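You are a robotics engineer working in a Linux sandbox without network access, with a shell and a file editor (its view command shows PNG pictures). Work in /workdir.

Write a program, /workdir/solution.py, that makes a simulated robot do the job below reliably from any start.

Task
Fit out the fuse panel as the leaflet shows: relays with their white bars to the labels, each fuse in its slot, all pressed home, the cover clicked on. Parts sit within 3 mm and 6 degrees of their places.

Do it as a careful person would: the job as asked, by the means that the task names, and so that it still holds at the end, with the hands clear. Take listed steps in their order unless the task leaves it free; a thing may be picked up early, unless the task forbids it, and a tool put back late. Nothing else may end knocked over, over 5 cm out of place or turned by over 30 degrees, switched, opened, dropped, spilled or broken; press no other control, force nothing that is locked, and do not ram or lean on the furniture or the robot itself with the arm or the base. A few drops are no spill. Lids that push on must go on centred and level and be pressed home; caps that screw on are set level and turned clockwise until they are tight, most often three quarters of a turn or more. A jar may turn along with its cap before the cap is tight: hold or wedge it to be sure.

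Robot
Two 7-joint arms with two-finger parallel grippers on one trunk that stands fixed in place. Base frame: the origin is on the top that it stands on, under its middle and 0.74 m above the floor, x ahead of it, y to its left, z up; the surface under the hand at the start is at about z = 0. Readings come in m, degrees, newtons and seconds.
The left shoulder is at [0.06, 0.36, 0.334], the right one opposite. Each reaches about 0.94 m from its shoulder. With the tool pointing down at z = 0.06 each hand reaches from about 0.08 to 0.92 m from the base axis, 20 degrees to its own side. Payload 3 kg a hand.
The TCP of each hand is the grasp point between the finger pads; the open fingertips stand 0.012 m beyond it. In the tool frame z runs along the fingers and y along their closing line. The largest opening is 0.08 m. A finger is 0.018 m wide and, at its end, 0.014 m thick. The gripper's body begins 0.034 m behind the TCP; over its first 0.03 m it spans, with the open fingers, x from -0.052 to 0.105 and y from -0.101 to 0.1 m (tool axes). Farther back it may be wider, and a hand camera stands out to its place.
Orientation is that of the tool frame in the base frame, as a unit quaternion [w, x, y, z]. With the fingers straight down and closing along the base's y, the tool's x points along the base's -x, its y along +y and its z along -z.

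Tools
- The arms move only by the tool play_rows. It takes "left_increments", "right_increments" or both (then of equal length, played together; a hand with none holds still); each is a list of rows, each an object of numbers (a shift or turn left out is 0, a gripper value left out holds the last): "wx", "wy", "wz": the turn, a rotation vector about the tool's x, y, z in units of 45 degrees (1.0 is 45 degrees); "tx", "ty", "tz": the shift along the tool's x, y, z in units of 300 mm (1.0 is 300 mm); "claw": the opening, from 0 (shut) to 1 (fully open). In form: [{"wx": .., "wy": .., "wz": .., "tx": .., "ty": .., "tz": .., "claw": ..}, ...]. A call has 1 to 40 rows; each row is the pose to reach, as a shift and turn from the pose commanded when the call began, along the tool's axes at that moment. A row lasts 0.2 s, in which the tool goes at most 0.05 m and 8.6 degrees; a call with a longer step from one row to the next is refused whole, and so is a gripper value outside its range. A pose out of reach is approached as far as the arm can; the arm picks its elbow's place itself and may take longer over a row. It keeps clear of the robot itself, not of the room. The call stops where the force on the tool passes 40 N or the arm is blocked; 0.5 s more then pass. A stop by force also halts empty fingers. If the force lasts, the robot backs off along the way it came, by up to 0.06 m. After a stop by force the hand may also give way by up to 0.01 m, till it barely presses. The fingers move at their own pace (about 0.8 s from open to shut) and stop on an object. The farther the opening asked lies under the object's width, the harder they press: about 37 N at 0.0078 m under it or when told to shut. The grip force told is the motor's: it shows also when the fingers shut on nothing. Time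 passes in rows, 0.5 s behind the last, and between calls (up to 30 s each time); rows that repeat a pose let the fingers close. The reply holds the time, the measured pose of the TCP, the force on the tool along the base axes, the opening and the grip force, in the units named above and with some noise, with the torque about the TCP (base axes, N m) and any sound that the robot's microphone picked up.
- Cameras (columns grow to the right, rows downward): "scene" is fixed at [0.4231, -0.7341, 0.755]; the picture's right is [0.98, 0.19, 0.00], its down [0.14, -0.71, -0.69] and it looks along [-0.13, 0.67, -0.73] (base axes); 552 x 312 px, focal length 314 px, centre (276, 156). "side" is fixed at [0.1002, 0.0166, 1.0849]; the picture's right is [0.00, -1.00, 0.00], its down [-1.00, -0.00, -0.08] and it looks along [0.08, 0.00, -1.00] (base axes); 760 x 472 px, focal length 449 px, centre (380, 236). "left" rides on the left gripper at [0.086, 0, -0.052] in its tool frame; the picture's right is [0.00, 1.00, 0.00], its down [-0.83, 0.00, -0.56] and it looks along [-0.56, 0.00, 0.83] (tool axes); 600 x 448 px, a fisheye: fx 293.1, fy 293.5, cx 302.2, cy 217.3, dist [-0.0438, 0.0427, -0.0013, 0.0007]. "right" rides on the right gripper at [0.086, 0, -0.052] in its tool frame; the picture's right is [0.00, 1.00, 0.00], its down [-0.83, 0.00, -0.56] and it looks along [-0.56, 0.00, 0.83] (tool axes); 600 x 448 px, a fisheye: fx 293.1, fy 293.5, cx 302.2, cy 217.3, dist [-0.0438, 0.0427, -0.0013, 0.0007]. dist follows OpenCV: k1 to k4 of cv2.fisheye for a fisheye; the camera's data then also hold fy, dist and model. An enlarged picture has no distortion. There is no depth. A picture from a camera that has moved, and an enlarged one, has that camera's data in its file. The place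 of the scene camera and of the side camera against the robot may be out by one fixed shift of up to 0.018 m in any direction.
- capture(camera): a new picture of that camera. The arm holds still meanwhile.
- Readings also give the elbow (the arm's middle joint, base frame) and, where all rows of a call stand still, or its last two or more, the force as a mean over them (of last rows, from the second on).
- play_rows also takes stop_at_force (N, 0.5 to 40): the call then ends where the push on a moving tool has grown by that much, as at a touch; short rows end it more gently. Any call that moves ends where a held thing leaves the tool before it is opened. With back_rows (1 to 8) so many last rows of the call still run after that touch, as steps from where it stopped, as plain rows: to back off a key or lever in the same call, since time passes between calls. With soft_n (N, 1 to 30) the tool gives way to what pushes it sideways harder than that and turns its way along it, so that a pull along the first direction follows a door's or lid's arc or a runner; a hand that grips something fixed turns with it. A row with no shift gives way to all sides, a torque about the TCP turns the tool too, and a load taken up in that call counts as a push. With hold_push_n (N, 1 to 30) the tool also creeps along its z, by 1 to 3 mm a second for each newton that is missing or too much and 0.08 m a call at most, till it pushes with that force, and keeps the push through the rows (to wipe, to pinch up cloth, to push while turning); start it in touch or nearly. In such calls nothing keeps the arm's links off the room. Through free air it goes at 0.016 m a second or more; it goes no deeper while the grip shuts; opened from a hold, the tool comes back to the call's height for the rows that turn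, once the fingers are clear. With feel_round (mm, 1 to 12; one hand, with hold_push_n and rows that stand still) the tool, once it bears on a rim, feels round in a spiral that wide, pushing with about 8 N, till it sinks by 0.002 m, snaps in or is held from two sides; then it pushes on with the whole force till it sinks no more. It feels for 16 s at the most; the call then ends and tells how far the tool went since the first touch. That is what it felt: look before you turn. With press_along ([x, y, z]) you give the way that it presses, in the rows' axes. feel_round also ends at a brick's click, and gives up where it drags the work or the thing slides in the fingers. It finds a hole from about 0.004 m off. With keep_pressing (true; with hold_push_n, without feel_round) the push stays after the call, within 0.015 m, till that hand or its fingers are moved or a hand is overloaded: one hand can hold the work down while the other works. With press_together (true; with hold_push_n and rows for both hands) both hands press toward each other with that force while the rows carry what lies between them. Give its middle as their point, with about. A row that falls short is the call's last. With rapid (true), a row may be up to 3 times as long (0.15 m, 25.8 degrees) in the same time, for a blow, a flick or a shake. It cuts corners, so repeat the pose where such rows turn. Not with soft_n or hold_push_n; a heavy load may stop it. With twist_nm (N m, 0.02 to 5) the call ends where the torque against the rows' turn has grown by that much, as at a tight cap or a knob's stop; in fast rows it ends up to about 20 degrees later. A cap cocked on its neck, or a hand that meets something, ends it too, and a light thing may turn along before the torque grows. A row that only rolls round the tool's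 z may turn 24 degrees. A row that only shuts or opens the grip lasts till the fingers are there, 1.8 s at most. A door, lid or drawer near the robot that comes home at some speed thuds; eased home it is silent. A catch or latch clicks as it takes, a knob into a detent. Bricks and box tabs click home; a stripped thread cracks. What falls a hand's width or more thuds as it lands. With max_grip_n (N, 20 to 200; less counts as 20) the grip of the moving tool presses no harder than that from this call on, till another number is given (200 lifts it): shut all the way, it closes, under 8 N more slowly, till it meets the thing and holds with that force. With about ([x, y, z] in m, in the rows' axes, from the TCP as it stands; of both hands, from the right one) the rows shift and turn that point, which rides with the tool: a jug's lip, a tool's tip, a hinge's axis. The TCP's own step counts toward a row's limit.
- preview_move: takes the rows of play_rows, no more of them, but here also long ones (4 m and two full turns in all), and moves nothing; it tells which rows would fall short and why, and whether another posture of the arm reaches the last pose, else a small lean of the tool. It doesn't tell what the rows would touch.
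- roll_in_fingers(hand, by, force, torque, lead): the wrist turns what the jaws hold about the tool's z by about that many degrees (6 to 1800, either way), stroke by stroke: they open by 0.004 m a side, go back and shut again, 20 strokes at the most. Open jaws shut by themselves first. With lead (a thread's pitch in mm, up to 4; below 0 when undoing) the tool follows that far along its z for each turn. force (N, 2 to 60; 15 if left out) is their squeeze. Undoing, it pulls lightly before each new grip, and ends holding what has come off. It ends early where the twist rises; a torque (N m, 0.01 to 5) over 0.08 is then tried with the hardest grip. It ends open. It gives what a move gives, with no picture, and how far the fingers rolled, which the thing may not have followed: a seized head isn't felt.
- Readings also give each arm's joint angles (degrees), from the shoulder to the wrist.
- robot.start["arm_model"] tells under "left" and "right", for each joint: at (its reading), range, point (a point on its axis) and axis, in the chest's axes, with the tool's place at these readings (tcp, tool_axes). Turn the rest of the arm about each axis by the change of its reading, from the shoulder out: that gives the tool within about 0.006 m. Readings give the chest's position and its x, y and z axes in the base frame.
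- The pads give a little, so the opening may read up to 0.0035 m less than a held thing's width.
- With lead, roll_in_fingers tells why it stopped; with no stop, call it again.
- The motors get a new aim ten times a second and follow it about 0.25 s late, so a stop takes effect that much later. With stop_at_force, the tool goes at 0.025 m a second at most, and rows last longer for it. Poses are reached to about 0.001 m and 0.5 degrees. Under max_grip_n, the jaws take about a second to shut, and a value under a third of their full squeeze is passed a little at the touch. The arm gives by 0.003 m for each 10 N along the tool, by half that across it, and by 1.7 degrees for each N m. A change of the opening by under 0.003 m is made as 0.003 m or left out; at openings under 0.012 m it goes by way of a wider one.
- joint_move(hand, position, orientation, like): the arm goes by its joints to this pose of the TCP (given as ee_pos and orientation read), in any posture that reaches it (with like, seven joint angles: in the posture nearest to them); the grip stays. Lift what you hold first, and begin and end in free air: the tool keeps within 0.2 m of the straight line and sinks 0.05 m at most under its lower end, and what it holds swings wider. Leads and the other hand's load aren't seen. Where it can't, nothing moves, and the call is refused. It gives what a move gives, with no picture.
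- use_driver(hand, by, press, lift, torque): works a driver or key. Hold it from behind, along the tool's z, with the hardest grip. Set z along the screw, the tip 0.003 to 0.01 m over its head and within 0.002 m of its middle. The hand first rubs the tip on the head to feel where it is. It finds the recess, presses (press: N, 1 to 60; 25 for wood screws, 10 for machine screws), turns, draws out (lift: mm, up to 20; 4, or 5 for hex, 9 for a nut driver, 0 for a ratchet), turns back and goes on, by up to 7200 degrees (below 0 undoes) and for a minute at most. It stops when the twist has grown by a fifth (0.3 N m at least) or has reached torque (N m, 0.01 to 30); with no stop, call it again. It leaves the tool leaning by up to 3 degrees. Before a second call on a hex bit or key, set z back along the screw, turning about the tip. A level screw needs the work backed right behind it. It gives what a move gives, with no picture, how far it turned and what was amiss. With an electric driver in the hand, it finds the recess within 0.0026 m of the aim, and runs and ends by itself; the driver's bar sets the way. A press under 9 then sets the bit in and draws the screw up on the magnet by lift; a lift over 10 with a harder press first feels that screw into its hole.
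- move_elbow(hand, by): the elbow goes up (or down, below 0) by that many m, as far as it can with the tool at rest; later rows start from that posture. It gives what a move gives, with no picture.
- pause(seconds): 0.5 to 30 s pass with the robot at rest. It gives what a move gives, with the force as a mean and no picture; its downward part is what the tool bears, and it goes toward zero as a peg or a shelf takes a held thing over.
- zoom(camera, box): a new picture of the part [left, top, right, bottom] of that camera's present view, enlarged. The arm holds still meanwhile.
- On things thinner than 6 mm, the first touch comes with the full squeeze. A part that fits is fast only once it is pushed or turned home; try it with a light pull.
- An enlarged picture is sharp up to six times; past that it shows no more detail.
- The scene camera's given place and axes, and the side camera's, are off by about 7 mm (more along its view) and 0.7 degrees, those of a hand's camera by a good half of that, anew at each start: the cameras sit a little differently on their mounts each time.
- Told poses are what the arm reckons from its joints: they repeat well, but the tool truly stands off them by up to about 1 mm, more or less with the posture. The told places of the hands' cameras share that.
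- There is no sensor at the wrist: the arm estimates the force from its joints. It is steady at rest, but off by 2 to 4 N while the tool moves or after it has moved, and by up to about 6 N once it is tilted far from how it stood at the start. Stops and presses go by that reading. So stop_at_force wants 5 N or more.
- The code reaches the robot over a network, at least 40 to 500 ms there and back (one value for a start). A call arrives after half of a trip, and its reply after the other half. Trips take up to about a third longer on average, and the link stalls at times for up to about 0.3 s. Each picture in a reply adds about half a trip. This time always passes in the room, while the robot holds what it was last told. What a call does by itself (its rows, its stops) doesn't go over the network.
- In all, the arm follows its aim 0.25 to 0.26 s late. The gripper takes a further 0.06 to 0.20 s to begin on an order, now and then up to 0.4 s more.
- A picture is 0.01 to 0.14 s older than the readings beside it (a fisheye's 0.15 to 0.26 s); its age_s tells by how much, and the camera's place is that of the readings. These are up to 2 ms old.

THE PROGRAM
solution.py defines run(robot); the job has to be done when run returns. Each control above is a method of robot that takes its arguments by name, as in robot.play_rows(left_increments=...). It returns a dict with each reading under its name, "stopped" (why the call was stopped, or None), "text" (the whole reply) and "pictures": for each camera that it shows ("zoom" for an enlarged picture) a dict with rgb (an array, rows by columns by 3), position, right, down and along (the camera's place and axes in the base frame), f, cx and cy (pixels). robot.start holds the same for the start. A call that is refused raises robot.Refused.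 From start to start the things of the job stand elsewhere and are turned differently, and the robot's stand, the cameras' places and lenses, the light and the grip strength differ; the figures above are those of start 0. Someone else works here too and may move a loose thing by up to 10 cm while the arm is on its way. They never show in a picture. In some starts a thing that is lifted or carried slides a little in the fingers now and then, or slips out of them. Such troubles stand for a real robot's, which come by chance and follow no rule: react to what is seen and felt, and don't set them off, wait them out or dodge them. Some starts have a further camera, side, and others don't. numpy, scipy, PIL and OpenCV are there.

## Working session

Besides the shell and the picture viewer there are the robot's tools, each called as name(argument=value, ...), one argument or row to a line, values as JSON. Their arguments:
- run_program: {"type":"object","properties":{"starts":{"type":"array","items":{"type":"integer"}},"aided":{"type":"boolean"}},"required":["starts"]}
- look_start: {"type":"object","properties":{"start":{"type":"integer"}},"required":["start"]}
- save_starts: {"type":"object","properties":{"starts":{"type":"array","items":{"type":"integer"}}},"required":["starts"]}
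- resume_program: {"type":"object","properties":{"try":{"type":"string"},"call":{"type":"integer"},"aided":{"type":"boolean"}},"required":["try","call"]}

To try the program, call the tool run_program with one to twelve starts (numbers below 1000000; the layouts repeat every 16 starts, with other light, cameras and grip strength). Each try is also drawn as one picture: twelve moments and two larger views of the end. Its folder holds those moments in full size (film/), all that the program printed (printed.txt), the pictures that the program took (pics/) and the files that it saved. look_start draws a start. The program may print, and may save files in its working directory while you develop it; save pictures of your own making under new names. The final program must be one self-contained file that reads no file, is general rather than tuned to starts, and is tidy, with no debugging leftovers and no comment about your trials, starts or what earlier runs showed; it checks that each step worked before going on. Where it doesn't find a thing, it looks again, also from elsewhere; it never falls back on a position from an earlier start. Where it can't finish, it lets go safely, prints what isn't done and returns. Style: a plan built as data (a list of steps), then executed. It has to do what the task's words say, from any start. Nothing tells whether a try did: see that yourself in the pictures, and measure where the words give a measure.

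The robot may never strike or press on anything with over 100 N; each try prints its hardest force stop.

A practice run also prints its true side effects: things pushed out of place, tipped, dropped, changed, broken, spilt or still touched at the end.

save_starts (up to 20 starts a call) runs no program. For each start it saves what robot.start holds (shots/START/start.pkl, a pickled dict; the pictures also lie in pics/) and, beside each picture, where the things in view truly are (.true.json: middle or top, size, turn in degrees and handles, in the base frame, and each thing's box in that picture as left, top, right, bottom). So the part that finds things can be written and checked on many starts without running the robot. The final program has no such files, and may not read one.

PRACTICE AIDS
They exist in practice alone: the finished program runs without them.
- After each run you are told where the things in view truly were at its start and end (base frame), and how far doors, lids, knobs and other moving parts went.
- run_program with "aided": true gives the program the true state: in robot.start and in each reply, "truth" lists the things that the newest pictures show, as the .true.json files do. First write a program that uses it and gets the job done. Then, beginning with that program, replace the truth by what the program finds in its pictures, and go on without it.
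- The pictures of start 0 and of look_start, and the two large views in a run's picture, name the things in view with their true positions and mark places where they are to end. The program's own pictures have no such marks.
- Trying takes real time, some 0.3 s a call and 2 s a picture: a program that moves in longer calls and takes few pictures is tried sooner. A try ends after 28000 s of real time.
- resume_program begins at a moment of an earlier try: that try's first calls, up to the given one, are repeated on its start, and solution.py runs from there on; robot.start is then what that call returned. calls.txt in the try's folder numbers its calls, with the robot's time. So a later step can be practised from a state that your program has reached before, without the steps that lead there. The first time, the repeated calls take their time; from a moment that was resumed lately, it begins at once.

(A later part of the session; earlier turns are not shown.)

```bash
cd /workdir && wc -l src/*.py dev/*.py && cat src/00_head.py src/10_geom.py src/20_robot.py
```

```text
    27 src/00_head.py
   108 src/10_geom.py
   108 src/20_robot.py
   184 src/30_see.py
   129 src/35_things.py
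   121 src/37_chart.py
   218 src/40_rig.py
    68 src/45_grasp.py
   317 src/50_scene.py
   509 src/60_job.py
    39 dev/ba0.py
     5 dev/build.py
    39 dev/collect.py
    27 dev/data.py
    51 dev/dbg.py
    74 dev/fake.py
    33 dev/layouts.py
    87 dev/lib.py
     9 dev/logs.py
    14 dev/sheet.py
  1789 dev/sol.py
    15 dev/t_cal.py
    20 dev/t_dim.py
    26 dev/t_dim2.py
    15 dev/t_panel.py
    22 dev/t_part.py
    23 dev/t_survey.py
    27 dev/world.py
  4104 total
"""Fit out the fuse panel: three relays, eight fuses, then the cover.

The parts lie on their sides. One hand picks a part up across its width and
passes it to the other, which takes it by the head and presses it home. A part
that lies badly for this is first laid on the wooden holder. Everything is found
with the hand cameras, which are calibrated on the panel's slots.
"""
import colorsys
import itertools
from collections import Counter, namedtuple

import cv2
import numpy as np
from scipy import ndimage
from scipy.optimize import least_squares
from scipy.spatial.transform import Rotation

MM = 0.001
HANDS = ("left", "right")
OTHER = {"left": "right", "right": "left"}
SIDE = {"left": 1, "right": -1}


class Trouble(Exception):
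    """A step did not work out."""


# ---------------------------------------------------------------- poses and boxes

def shift(x=0.0, y=0.0, z=0.0):
    T = np.eye(4)
    T[:3, 3] = x, y, z
    return T


def turn(axis, degrees):
    T = np.eye(4)
    T[:3, :3] = Rotation.from_euler(axis, degrees, degrees=True).as_matrix()
    return T


def twist(v):
    """The pose for a shift v[:3] (m) and a rotation vector v[3:] (rad)."""
    T = shift(*v[:3])
    T[:3, :3] = Rotation.from_rotvec(v[3:]).as_matrix()
    return T


def untwist(T):
    return np.r_[T[:3, 3], Rotation.from_matrix(T[:3, :3]).as_rotvec()]


def inv(T):
    return np.linalg.inv(T)


def apply(T, points):
    return np.asarray(points, float) @ np.swapaxes(T[..., :3, :3], -1, -2) + (
        T[:3, 3] if T.ndim == 2 else T[..., None, :3, 3])


def norm(v):
    return np.linalg.norm(v, axis=-1)


def heading(v):
    return np.degrees(np.arctan2(v[1], v[0]))


def raised(T, height):
    return shift(z=height) @ T


def rotation_of(T):
    return shift(*-T[:3, 3]) @ T


def spun(T, degrees, axis="z"):
    """The pose turned about an axis of the outer frame through its own origin."""
    return shift(*T[:3, 3]) @ turn(axis, degrees) @ rotation_of(T)


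def levelled(T, z):
    return shift(*T[:2, 3], z) @ turn("z", heading(T[:3, 0]))


def tool_down(place, yaw, tilt=0.0):
    """Fingers down, the camera's side (tool x) toward yaw; a positive tilt raises the camera."""
    return shift(*place) @ turn("z", yaw) @ turn("x", 180) @ turn("y", tilt)


def box(x, y, z, T=np.eye(4)):
    """A box from its three ranges (mm) in frame T, as (pose of its middle, half sizes)."""
    ends = np.array([x, y, z], float) * MM
    return T @ shift(*ends.mean(1)), (ends[:, 1] - ends[:, 0]) / 2


def placed(T, boxes):
    return [(T @ middle, half) for middle, half in boxes]


def grown(boxes, margin):
    return [(middle, half + margin) for middle, half in boxes]


def corners(one_box):
    middle, half = one_box
    return apply(middle, np.array(list(itertools.product((-1, 1), repeat=3))) * half)


def distance_to(boxes, points):
    """Signed distance of each point to the nearest box."""
    best = np.full(points.shape[:-1], np.inf)
    for middle, half in boxes:
        over = np.abs((points - middle[:3, 3]) @ middle[:3, :3]) - half
        best = np.minimum(best, norm(np.maximum(over, 0)) + np.minimum(over.max(-1), 0))
    return best


def near(boxes, point, reach):
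    return [b for b in boxes if distance_to([b], point) < reach]


def hidden(boxes, eye, points):
    """Which points have a box between them and the eye."""
    out = np.zeros(len(points), bool)
    for middle, half in boxes:
        start = (eye - middle[:3, 3]) @ middle[:3, :3]
        way = (points - eye) @ middle[:3, :3] + 1e-12
        a, b = (-half - start) / way, (half - start) / way
        enter, leave = np.minimum(a, b).max(1), np.maximum(a, b).min(1)
        out |= (enter < leave) & (leave > 0) & (enter < 1)
    return out


# ---------------------------------------------------------------- the robot's shape

FINGERTIP = 12 * MM
PAD_HALF = 8.75 * MM
FULL_OPENING = 80 * MM
CAMERA_MOUNT = shift(0.086, 0, -0.052) @ turn("y", -34.2) @ turn("z", 90)
ROBOT_POST = [box((-52, 52), (-52, 52), (0, 48)), box((-130, 72), (-30, 30), (40, 106)),
              box((-25, 25), (-25, 25), (0, 900), shift(z=0.1) @ turn("y", -12))]
ARM_FEET = [box((back, front), (-wide, wide), (0, high), shift(0.06, 0.36 * side)) for side in (1, -1)
            for back, front, wide, high in ((-150, 25, 94, 75), (0, 54, 62, 60), (0, 72, 36, 50),
                                            (-100, 28, 62, 280), (0, 48, 48, 280), (0, 62, 30, 280))]
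UPPER_ARM, ELBOW, WRIST, PALM = 4, 6, 10, 13


def hand_boxes(opening):
    """The fingers and the palm in the tool frame."""
    boxes = [box((-21, 21), (-101, 101), (-100, -34))]
    for side in (0, 180):
        finger = turn("z", side) @ shift(y=opening / 2)
        boxes += [box((-9, 9), (0, 14.5), (-5.5, 12), finger), box((-10, 10), (9, 21), (-15, -5), finger),
                  box((-11, 11), (11, 26), (-34, -15), finger)]
    return boxes


def finger_points(opening):
    """Points on the skin of both fingers in the tool frame."""
    rings = [(12, 0, 14.5), (4, 0, 14.5), (-5, 0, 15), (-14, 12, 21), (-23, 11, 26), (-33, 11, 26)]
    points = np.array([(x, y + opening / 2 / MM, z) for z, inner, outer in rings
                       for x in np.linspace(-8.75, 8.75, 5) for y in np.linspace(inner, outer, 4)
                       if abs(x) == 8.75 or y in (inner, outer)]) * MM
    return np.vstack([points, points * [1, -1, 1]])


PALM_BALLS = np.array(
    [(x, y, -46, 14) for x in (-9, 9) for y in np.linspace(-89, 89, 13)]
    + [(0, y, z, 26) for z in (-66, -86) for y in np.linspace(-78, 78, 7)]
    + [(-43, y, z, 14) for y in (-8, 8) for z in (-53, -73)]
    + [(93, 0, -63, 21), (70, 0, -75, 12), (50, 0, -83, 12), (0, 0, -130, 50), (0, 0, -165, 55)]) * MM


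class Arm:
    """Kinematics of one arm; joint angles are in radians, one posture a row."""

    def __init__(self, model, chest):
        self.at = np.radians(model["at"])
        self.low, self.high = np.radians(model["range"]).T
        self.points = np.array(model["point"]) + chest
        self.axes = np.array(model["axis"]) / norm(np.array(model["axis"]))[:, None]
        self.tool = shift(*(np.array(model["tcp"]) + chest))
        self.tool[:3, :3] = Rotation.from_matrix(np.array(model["tool_axes"]).T).as_matrix()
        likely = np.radians([(-70, 80), (-70, 50), (-70, 90), (80, 165), (-90, 90), (10, 100), (-200, 110)])
        cramped = np.radians([(-80, 80), (-20, 30), (-90, 90), (150, 170), (-150, 150), (-25, 20), (-200, 110)])
        self.seeds = np.vstack([np.random.default_rng(0).uniform(*r.T, (48, 7)) for r in (likely, cramped)])

    def chain(self, q):
        """Points and axes of the joints, and the tool's pose."""
        T = np.tile(np.eye(4), (len(q), 1, 1))
        points, axes = [], []
        for k in range(7):
            points.append(T[:, :3, :3] @ self.points[k] + T[:, :3, 3])
            axes.append(T[:, :3, :3] @ self.axes[k])
            step = np.tile(np.eye(4), (len(q), 1, 1))
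            step[:, :3, :3] = Rotation.from_rotvec(np.outer(q[:, k] - self.at[k], self.axes[k])).as_matrix()
            step[:, :3, 3] = self.points[k] - step[:, :3, :3] @ self.points[k]
            T = T @ step
        return np.stack(points, 1), np.stack(axes, 1), T @ self.tool

    def solve(self, goal, q, rounds=40):
        """Postures near q that put the tool at goal, and which of them do."""
        spare = np.radians(2)
        for _ in range(rounds):
            points, axes, T = self.chain(q)
            wrong = Rotation.from_matrix(goal[:3, :3] @ np.swapaxes(T[:, :3, :3], 1, 2)).as_rotvec()
            error = np.c_[goal[:3, 3] - T[:, :3, 3], 0.3 * wrong]
            if norm(error).max() < 0.2 * MM:
                break
            J = np.concatenate([np.cross(axes, T[:, None, :3, 3] - points), 0.3 * axes], 2)
            ease = np.clip(np.minimum(q - self.low, self.high - q) / 0.5, 0.05, 1)[:, :, None]
            damped = np.swapaxes(J, 1, 2) @ (ease * J) + 2e-4 * np.eye(6)
            step = (ease * J @ np.linalg.solve(damped, error[:, :, None]))[:, :, 0]
            step /= np.maximum(1, np.abs(step).max(1, keepdims=True) / 0.5)
            q = np.clip(q + step, self.low + spare, self.high - spare)
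        return q, norm(error) < 1 * MM

    def strain(self, q):
        """A cost that grows near the ends of the joints' ranges."""
        room = np.degrees(np.minimum(q - self.low, self.high - q))
        return (np.maximum(0, 1 - room / [25, 25, 25, 14, 25, 25, 30]) ** 2 + np.maximum(0, 2 - room / 3.5)).sum(-1)

    def balls(self, q):
        """Balls (x, y, z, radius) round the links from the foot on, and the tool's pose."""
        points, axes, T = self.chain(q)
        shoulder, upper, elbow, wrist = points[:, 1], points[:, 2], points[:, 3], points[:, 4]
        fore = wrist + axes[:, 4] * ((elbow - wrist) * axes[:, 4]).sum(1, keepdims=True)
        head = apply(T, [(0, 0, -0.207), (0, 0, -0.25)])
        chain = [(shoulder * [1, 1, h], 0.057) for h in (0.4, 0.7)]
        chain += [(shoulder + axes[:, 1] * side * 0.06, 0.07) for side in (1, -1)]
        chain += [(shoulder + (upper - shoulder) * a, 0.07) for a in (0.35, 0.7)] + [(elbow, 0.1)]
        chain += [(fore + (wrist - fore) * a, 0.07) for a in (0.15, 0.45, 0.72)]
        chain += [(wrist, 0.085), (head[:, 0], 0.055), (head[:, 1], 0.05)]
        return np.stack([np.c_[middle, np.full(len(q), r)] for middle, r in chain], 1), T


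def ball_gap(a, b):
    """The least gap between two sets of balls, for each posture."""
    return (norm(a[:, :, None, :3] - b[:, None, :, :3]) - a[:, :, None, 3] - b[:, None, :, 3]).min((1, 2))
```

```bash
cd /workdir && cat src/40_rig.py src/45_grasp.py
```

```text
# ---------------------------------------------------------------- moving and looking

class Rig:
    """The robot with what it was last told and read, and ways for its arms round the obstacles."""

    def __init__(self, robot, obstacles):
        self.robot, self.obstacles = robot, obstacles
        self.read = dict(robot.start)
        chest = np.array(self.read["chest position"])
        self.arm = {h: Arm(robot.start["arm_model"][h], chest) for h in HANDS}
        self.lens = {h: robot.start["pictures"][h] for h in HANDS}
        self.aim = {h: self.pose(h) for h in HANDS}
        self.camera_fix = {h: np.eye(4) for h in HANDS}
        self.load = {h: np.zeros((0, 4)) for h in HANDS}
        self.snaps = 0
        self.random = np.random.default_rng(1)

    def call(self, name, **arguments):
        try:
            reply = getattr(self.robot, name)(**arguments)
        except self.robot.Refused as refusal:
            raise Trouble(f"{name} was refused: {refusal}") from None
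        self.read.update(reply)
        self.snaps += any(sound in reply["text"] for sound in ("snap", "click"))
        return reply

    def pose(self, hand):
        T = shift(*self.read[hand + "_ee_pos"])
        T[:3, :3] = Rotation.from_quat(np.roll(self.read[hand + "_orientation"], -1)).as_matrix()
        return T

    def joints(self, hand):
        return np.radians(self.read[hand + "_joint angles"])

    def opening(self, hand):
        return self.read[hand + "_opening"]

    def force(self, hand):
        return np.array(self.read[hand + "_ft_force"])

    def rows(self, hand, goal, step, opening=None, hold=0):
        way = untwist(inv(self.aim[hand]) @ goal)
        count = int(max(1, np.ceil(norm(way[:3]) / step), np.ceil(np.degrees(norm(way[3:])) / 7)))
        count = min(count, 40 - hold)
        units = way / ([0.3] * 3 + [np.pi / 4] * 3)
        claw = {} if opening is None else {"claw": float(opening / FULL_OPENING)}
        return [{**dict(zip(("tx", "ty", "tz", "wx", "wy", "wz"), (units * min(1, k / count)).tolist())), **claw}
                for k in range(1, count + hold + 1)]

    def slide(self, hand, goal, step=0.03, opening=None, hold=0, **options):
        """Move the tool along a straight line."""
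        start = self.aim[hand]
        reply = self.call("play_rows", **{hand + "_increments": self.rows(hand, goal, step, opening, hold)},
                          **options)
        self.aim[hand] = goal.copy()
        if reply["stopped"] and "on the row's line" in reply["text"]:
            way = untwist(inv(start) @ goal)
            done = untwist(inv(start) @ self.pose(hand))[:3] @ way[:3] / max(way[:3] @ way[:3], 1e-12)
            self.aim[hand] = start @ twist(way * np.clip(done, 0, 1))
        elif reply["stopped"] or "short" in reply["text"]:
            self.aim[hand] = self.pose(hand)
        return reply

    def grip(self, hand, opening):
        self.slide(hand, self.aim[hand], opening=opening)
        return self.opening(hand)

    def balls(self, hand, q):
        """Balls round the arm, the hand and its load."""
        links, T = self.arm[hand].balls(q)
        reach = self.opening(hand) / 2 + 0.012
        tips = [(0, side * reach, z, 0.017) for side in (-1, 1) for z in (0.002, -0.022)]
        own = np.vstack([PALM_BALLS, tips, self.load[hand]])
        radii = np.broadcast_to(own[:, 3:], (len(q), len(own), 1))
        return np.concatenate([links, np.concatenate([apply(T, own[:, :3]), radii], 2)], 1), T

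    def room(self, hand, q, with_other=True):
        """How far the arm keeps from the table, the things, itself and the other arm."""
        balls, _ = self.balls(hand, q)
        moving = balls[:, ELBOW:]
        things = np.minimum(distance_to(self.obstacles(), moving[..., :3]), moving[..., 2]) - moving[..., 3]
        room = np.minimum(things.min(1), ball_gap(balls[:, :UPPER_ARM + 1], balls[:, WRIST:]) + 0.01)
        other, _ = self.balls(OTHER[hand], self.joints(OTHER[hand])[None])
        room = np.minimum(room, ball_gap(moving, other[:, :UPPER_ARM]))
        return np.minimum(room, ball_gap(moving, other[:, UPPER_ARM:]) - 0.01) if with_other else room

    def postures(self, hand, poses):
        """Postures for the first pose from which the tool can go on through the others.

        Gives (cost, postures along the poses), the cheapest first.
        """
        arm, now = self.arm[hand], self.joints(hand)
        q, good = arm.solve(poses[-1], np.vstack([now, arm.seeds]))
        path = [q[good]]
        for pose in poses[-2::-1]:
            if not len(path[0]):
                return []
            q, good = arm.solve(pose, path[0], 25)
            good &= np.abs(q - path[0]).max(1) < 1.2
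            path = [p[good] for p in [q] + path]
        if not len(path[0]):
            return []
        cost, good = 0.15 * np.abs(path[0] - now).max(1), True
        for q in path:
            balls, _ = self.balls(hand, q)
            links = balls[:, ELBOW:PALM]
            room = np.minimum((distance_to(self.obstacles(), links[..., :3]) - links[..., 3]).min(1),
                              ball_gap(balls[:, :UPPER_ARM + 1], balls[:, WRIST:]))
            low = np.maximum(0, 0.5 - balls[:, ELBOW, 2]) * 4 + np.maximum(0, 0.2 - balls[:, WRIST, 2]) * 10
            cost = cost + (arm.strain(q) + low + np.maximum(0, 1 - room / 0.04) ** 2) / len(path)
            good = good & (room > 0.003)
        return [(cost[k], np.array([q[k] for q in path])) for k in np.argsort(cost) if good[k]]

    def effort(self, hand, poses):
        """The cost of the best posture for these poses; infinite where the hand can't get to the first."""
        options = self.postures(hand, poses)
        if not options or self.room(hand, options[0][1][:1], with_other=False)[0] < 0.005:
            return np.inf
        return options[0][0]

    def route(self, hand, goal):
        """Postures that lead to the goal posture: a tree grows from either end until they meet."""
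        arm, ends = self.arm[hand], np.array([self.joints(hand), goal])
        rooms, places = self.room(hand, ends), arm.chain(ends)[2][:, :3, 3]

        def free(a, b):
            share = np.linspace(0, 1, int(np.abs(b - a).max() / 0.07) + 4)
            q = a + np.outer(share, b - a)
            tcp = arm.chain(q)[2][:, :3, 3]
            if (norm(tcp - tcp[0] - np.outer(share, tcp[-1] - tcp[0])).max() > 0.15
                    or tcp[:, 2].min() < min(tcp[0, 2], tcp[-1, 2]) - 0.035):
                return False
            needed = np.minimum(0.025, (rooms + 0.1 * norm(tcp[:, None] - places)).min(1)) - 0.003
            return (self.room(hand, q) >= needed).all()

        def shortened(path):
            if len(path) < 2:
                return []
            k = next(k for k in range(len(path) - 1, 0, -1) if k == 1 or free(path[0], path[k]))
            return [path[k]] + shortened(path[k:])

        if free(*ends):
            return [goal]
        trees = [[ends[0]]], [[ends[1]]]
        for k in range(700):
            target = self.random.normal(ends[0] + self.random.uniform() * (ends[1] - ends[0]), 0.15 + k / 700)
            branch = min(trees[k % 2], key=lambda path: norm(path[-1] - target))
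            way = np.clip(target, arm.low + 0.12, arm.high - 0.12) - branch[-1]
            q = branch[-1] + way * min(1, self.random.uniform(0.2, 1.6) / norm(way))
            if free(branch[-1], q):
                trees[k % 2].append(branch + [q])
                other = min(trees[1 - k % 2], key=lambda path: norm(path[-1] - q))
                if free(q, other[-1]):
                    path = branch + [q] + other[::-1]
                    return shortened(path[::-1] if k % 2 else path)
        return None

    def joint_move(self, hand, T, q):
        quaternion = np.roll(Rotation.from_matrix(T[:3, :3]).as_quat(), 1)
        reply = self.call("joint_move", hand=hand, position=T[:3, 3].tolist(), orientation=quaternion.tolist(),
                          like=np.degrees(q).tolist())
        self.aim[hand] = self.pose(hand) if reply["stopped"] else T.copy()
        return reply

    def travel(self, hand, poses, make_room=True):
        """Go to the first of the poses, in a posture that also suits the others."""
        options = self.postures(hand, poses)
        for attempt, (_, path) in enumerate(options[:12:2]):
            crowded = (self.room(hand, path) < np.minimum(0.03, self.room(hand, path, False))).any()
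            if make_room and (crowded or attempt):
                self.park(OTHER[hand])
            way = self.route(hand, path[0])
            if way is None:
                continue
            stops = list(self.arm[hand].chain(np.array(way))[2][:-1]) + [poses[0]]
            try:
                if not any(self.joint_move(hand, T, q)["stopped"] for T, q in zip(stops, way)):
                    return
            except Trouble:
                continue
            raise Trouble(f"the {hand} arm was stopped on its way")
        raise Trouble(f"no way for the {hand} arm")

    def park(self, hand):
        home = tool_down((0.33, 0.56 * SIDE[hand], 0.36), 135 * SIDE[hand])
        if norm(self.aim[hand][:3, 3] - home[:3, 3]) > 0.02:
            self.travel(hand, [home], make_room=False)

    def hand_boxes(self):
        return [b for h in HANDS for b in placed(self.pose(h), hand_boxes(self.opening(h)))]

    def camera(self, hand):
        return View(self.lens[hand], self.pose(hand) @ CAMERA_MOUNT @ self.camera_fix[hand])

    def look(self, hand, target=None, radius=None):
        """A picture from the hand's camera: all of it, or enlarged round a ball."""
        if target is None:
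            data = self.call("capture", camera=hand)["pictures"][hand]
        else:
            whole = self.camera(hand)
            reach = whole.data["f"] * radius / norm(target - whole.eye)
            size = np.array(whole.rgb.shape[1::-1])
            middle = np.clip(whole.pixels(target), 10, size - 10)
            edges = np.r_[np.maximum(middle - reach, 0), np.minimum(middle + reach, size)]
            data = self.call("zoom", camera=hand, box=np.round(edges).astype(int).tolist())["pictures"]["zoom"]
        told = shift(*data["position"])
        told[:3, :3] = Rotation.from_matrix(np.array([data["right"], data["down"], data["along"]]).T).as_matrix()
        view = View(data, told @ self.camera_fix[hand])
        view.hand, view.told, view.tool, view.hand_boxes = hand, told, self.pose(hand), self.hand_boxes()
        return view


def looking_at(target, yaw, tilt, distance):
    """The tool's pose that has the target in the middle of the picture."""
    camera = tool_down((0, 0, 0), yaw, tilt) @ CAMERA_MOUNT
    return tool_down(target - camera[:3, 2] * distance - camera[:3, 3], yaw, tilt)


# ---------------------------------------------------------------- ways to take a part

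Grasp = namedtuple("Grasp", "cost tool opening width")
PASSING_OFFSET = 10.25 * MM
FLOOR_GAP = 1.5 * MM
LAYING_TILTS = range(-45, 46, 3)


def clearance(tools, opening, boxes, floor):
    """How far the hand keeps from the boxes at each of the tool's poses; the fingers may come near the floor."""
    place = tools[0, :3, 3]
    higher = [b for b in near(boxes, place, 0.09) if corners(b)[:, 2].max() > floor + FLOOR_GAP]
    fingers = distance_to(higher, apply(tools, finger_points(opening))).min(1)
    middles = apply(tools, PALM_BALLS[:, :3])
    palm = (np.minimum(distance_to(near(boxes, place, 0.25), middles), middles[..., 2]) - PALM_BALLS[:, 3]).min(1)
    return np.minimum(fingers, palm - 2 * MM)


def laying_tilts(kind, held):
    """Tilts of the tool as (how upright the held part is then, tilt), the flattest first."""
    return sorted((round(kind.uprightness(tool_down((0, 0, 0), 0, tilt) @ held)), tilt) for tilt in LAYING_TILTS)


def grasps(part, boxes, to_pass):
    """Grasps on a resting part that keep clear of the boxes, the best first.

    To be passed on, a part is taken across its width near the legs, with the camera on their side.
    """
    T, kind = part.pose, part.kind
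    if to_pass and kind.uprightness(T) > 10:
        return []
    points = apply(T, kind.corners)
    floor, top = points[:, 2].min(), apply(T, corners(kind.body))[:, 2].max()
    heights = {max(floor + FLOOR_GAP, top - depth * MM) for depth in ((17,) if to_pass else (17, 8))}
    tilts = (0, -10) if to_pass else (0, 12, -12, 25, -25, 38, -38)
    found = []
    for (closing, along), side in itertools.product(itertools.permutations({0, 1, 2} - {np.abs(T[2, :3]).argmax()}),
                                                    (1, -1)):
        if to_pass and (along != 2 or side > 0):
            continue
        offsets = [PASSING_OFFSET] if to_pass else np.array([0, -6, 6, -11, 11] if along == 2 else [0, -3, 3]) * MM
        yaw = heading(side * T[:3, along])
        awkward = {tilt: abs(tilt) / 40 + laying_tilts(kind, inv(tool_down((0, 0, 0), yaw, tilt)) @ T)[0][0] / 12
                   for tilt in tilts}
        ways = list(itertools.product(tilts, offsets, heights))
        effort = np.array([awkward[tilt] + (not to_pass) * abs(offset) / 0.02 + (height - min(heights)) / 0.03
                           for tilt, offset, height in ways]) + 0.5 * (closing == 2)
        for skew in (0,) if to_pass else (0, 15, -15, 30, -30):
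            frame = shift(*T[:2, 3]) @ turn("z", yaw + skew)
            across = apply(inv(frame), points)[:, 1]
            width, middle = np.ptp(across), (across.max() + across.min()) / 2
            tools = np.array([frame @ tool_down((offset, middle, height + FINGERTIP * np.cos(np.radians(tilt))
                                                 + PAD_HALF * np.sin(np.radians(abs(tilt)))), 0, tilt)
                              for tilt, offset, height in ways])
            for gaps in np.array([(5, 5), (3, 3), (1.5, 5), (5, 1.5), (1.5, 1.5)]) * MM:
                moved = tools @ shift(y=(gaps[0] - gaps[1]) / 2)
                room = clearance(moved, width + gaps.sum(), boxes, floor)
                costs = (effort + abs(skew) / 15 + 3 * np.exp(-np.maximum(room, 0) / (1.5 * MM))
                         + 2 * np.exp(-gaps / MM).sum())
                found += [Grasp(costs[k], moved[k], width + gaps.sum(), width) for k in np.flatnonzero(room > 0.8 * MM)]
    return sorted(found, key=lambda grasp: grasp.cost)


def head_grasp(held, depth=13 * MM):
    """The receiver's tool in the frame of a part that the other hand holds at pose `held`."""
    return tool_down((0, 0, depth), 90 * round(heading(held[2, :2]) / 90))
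```

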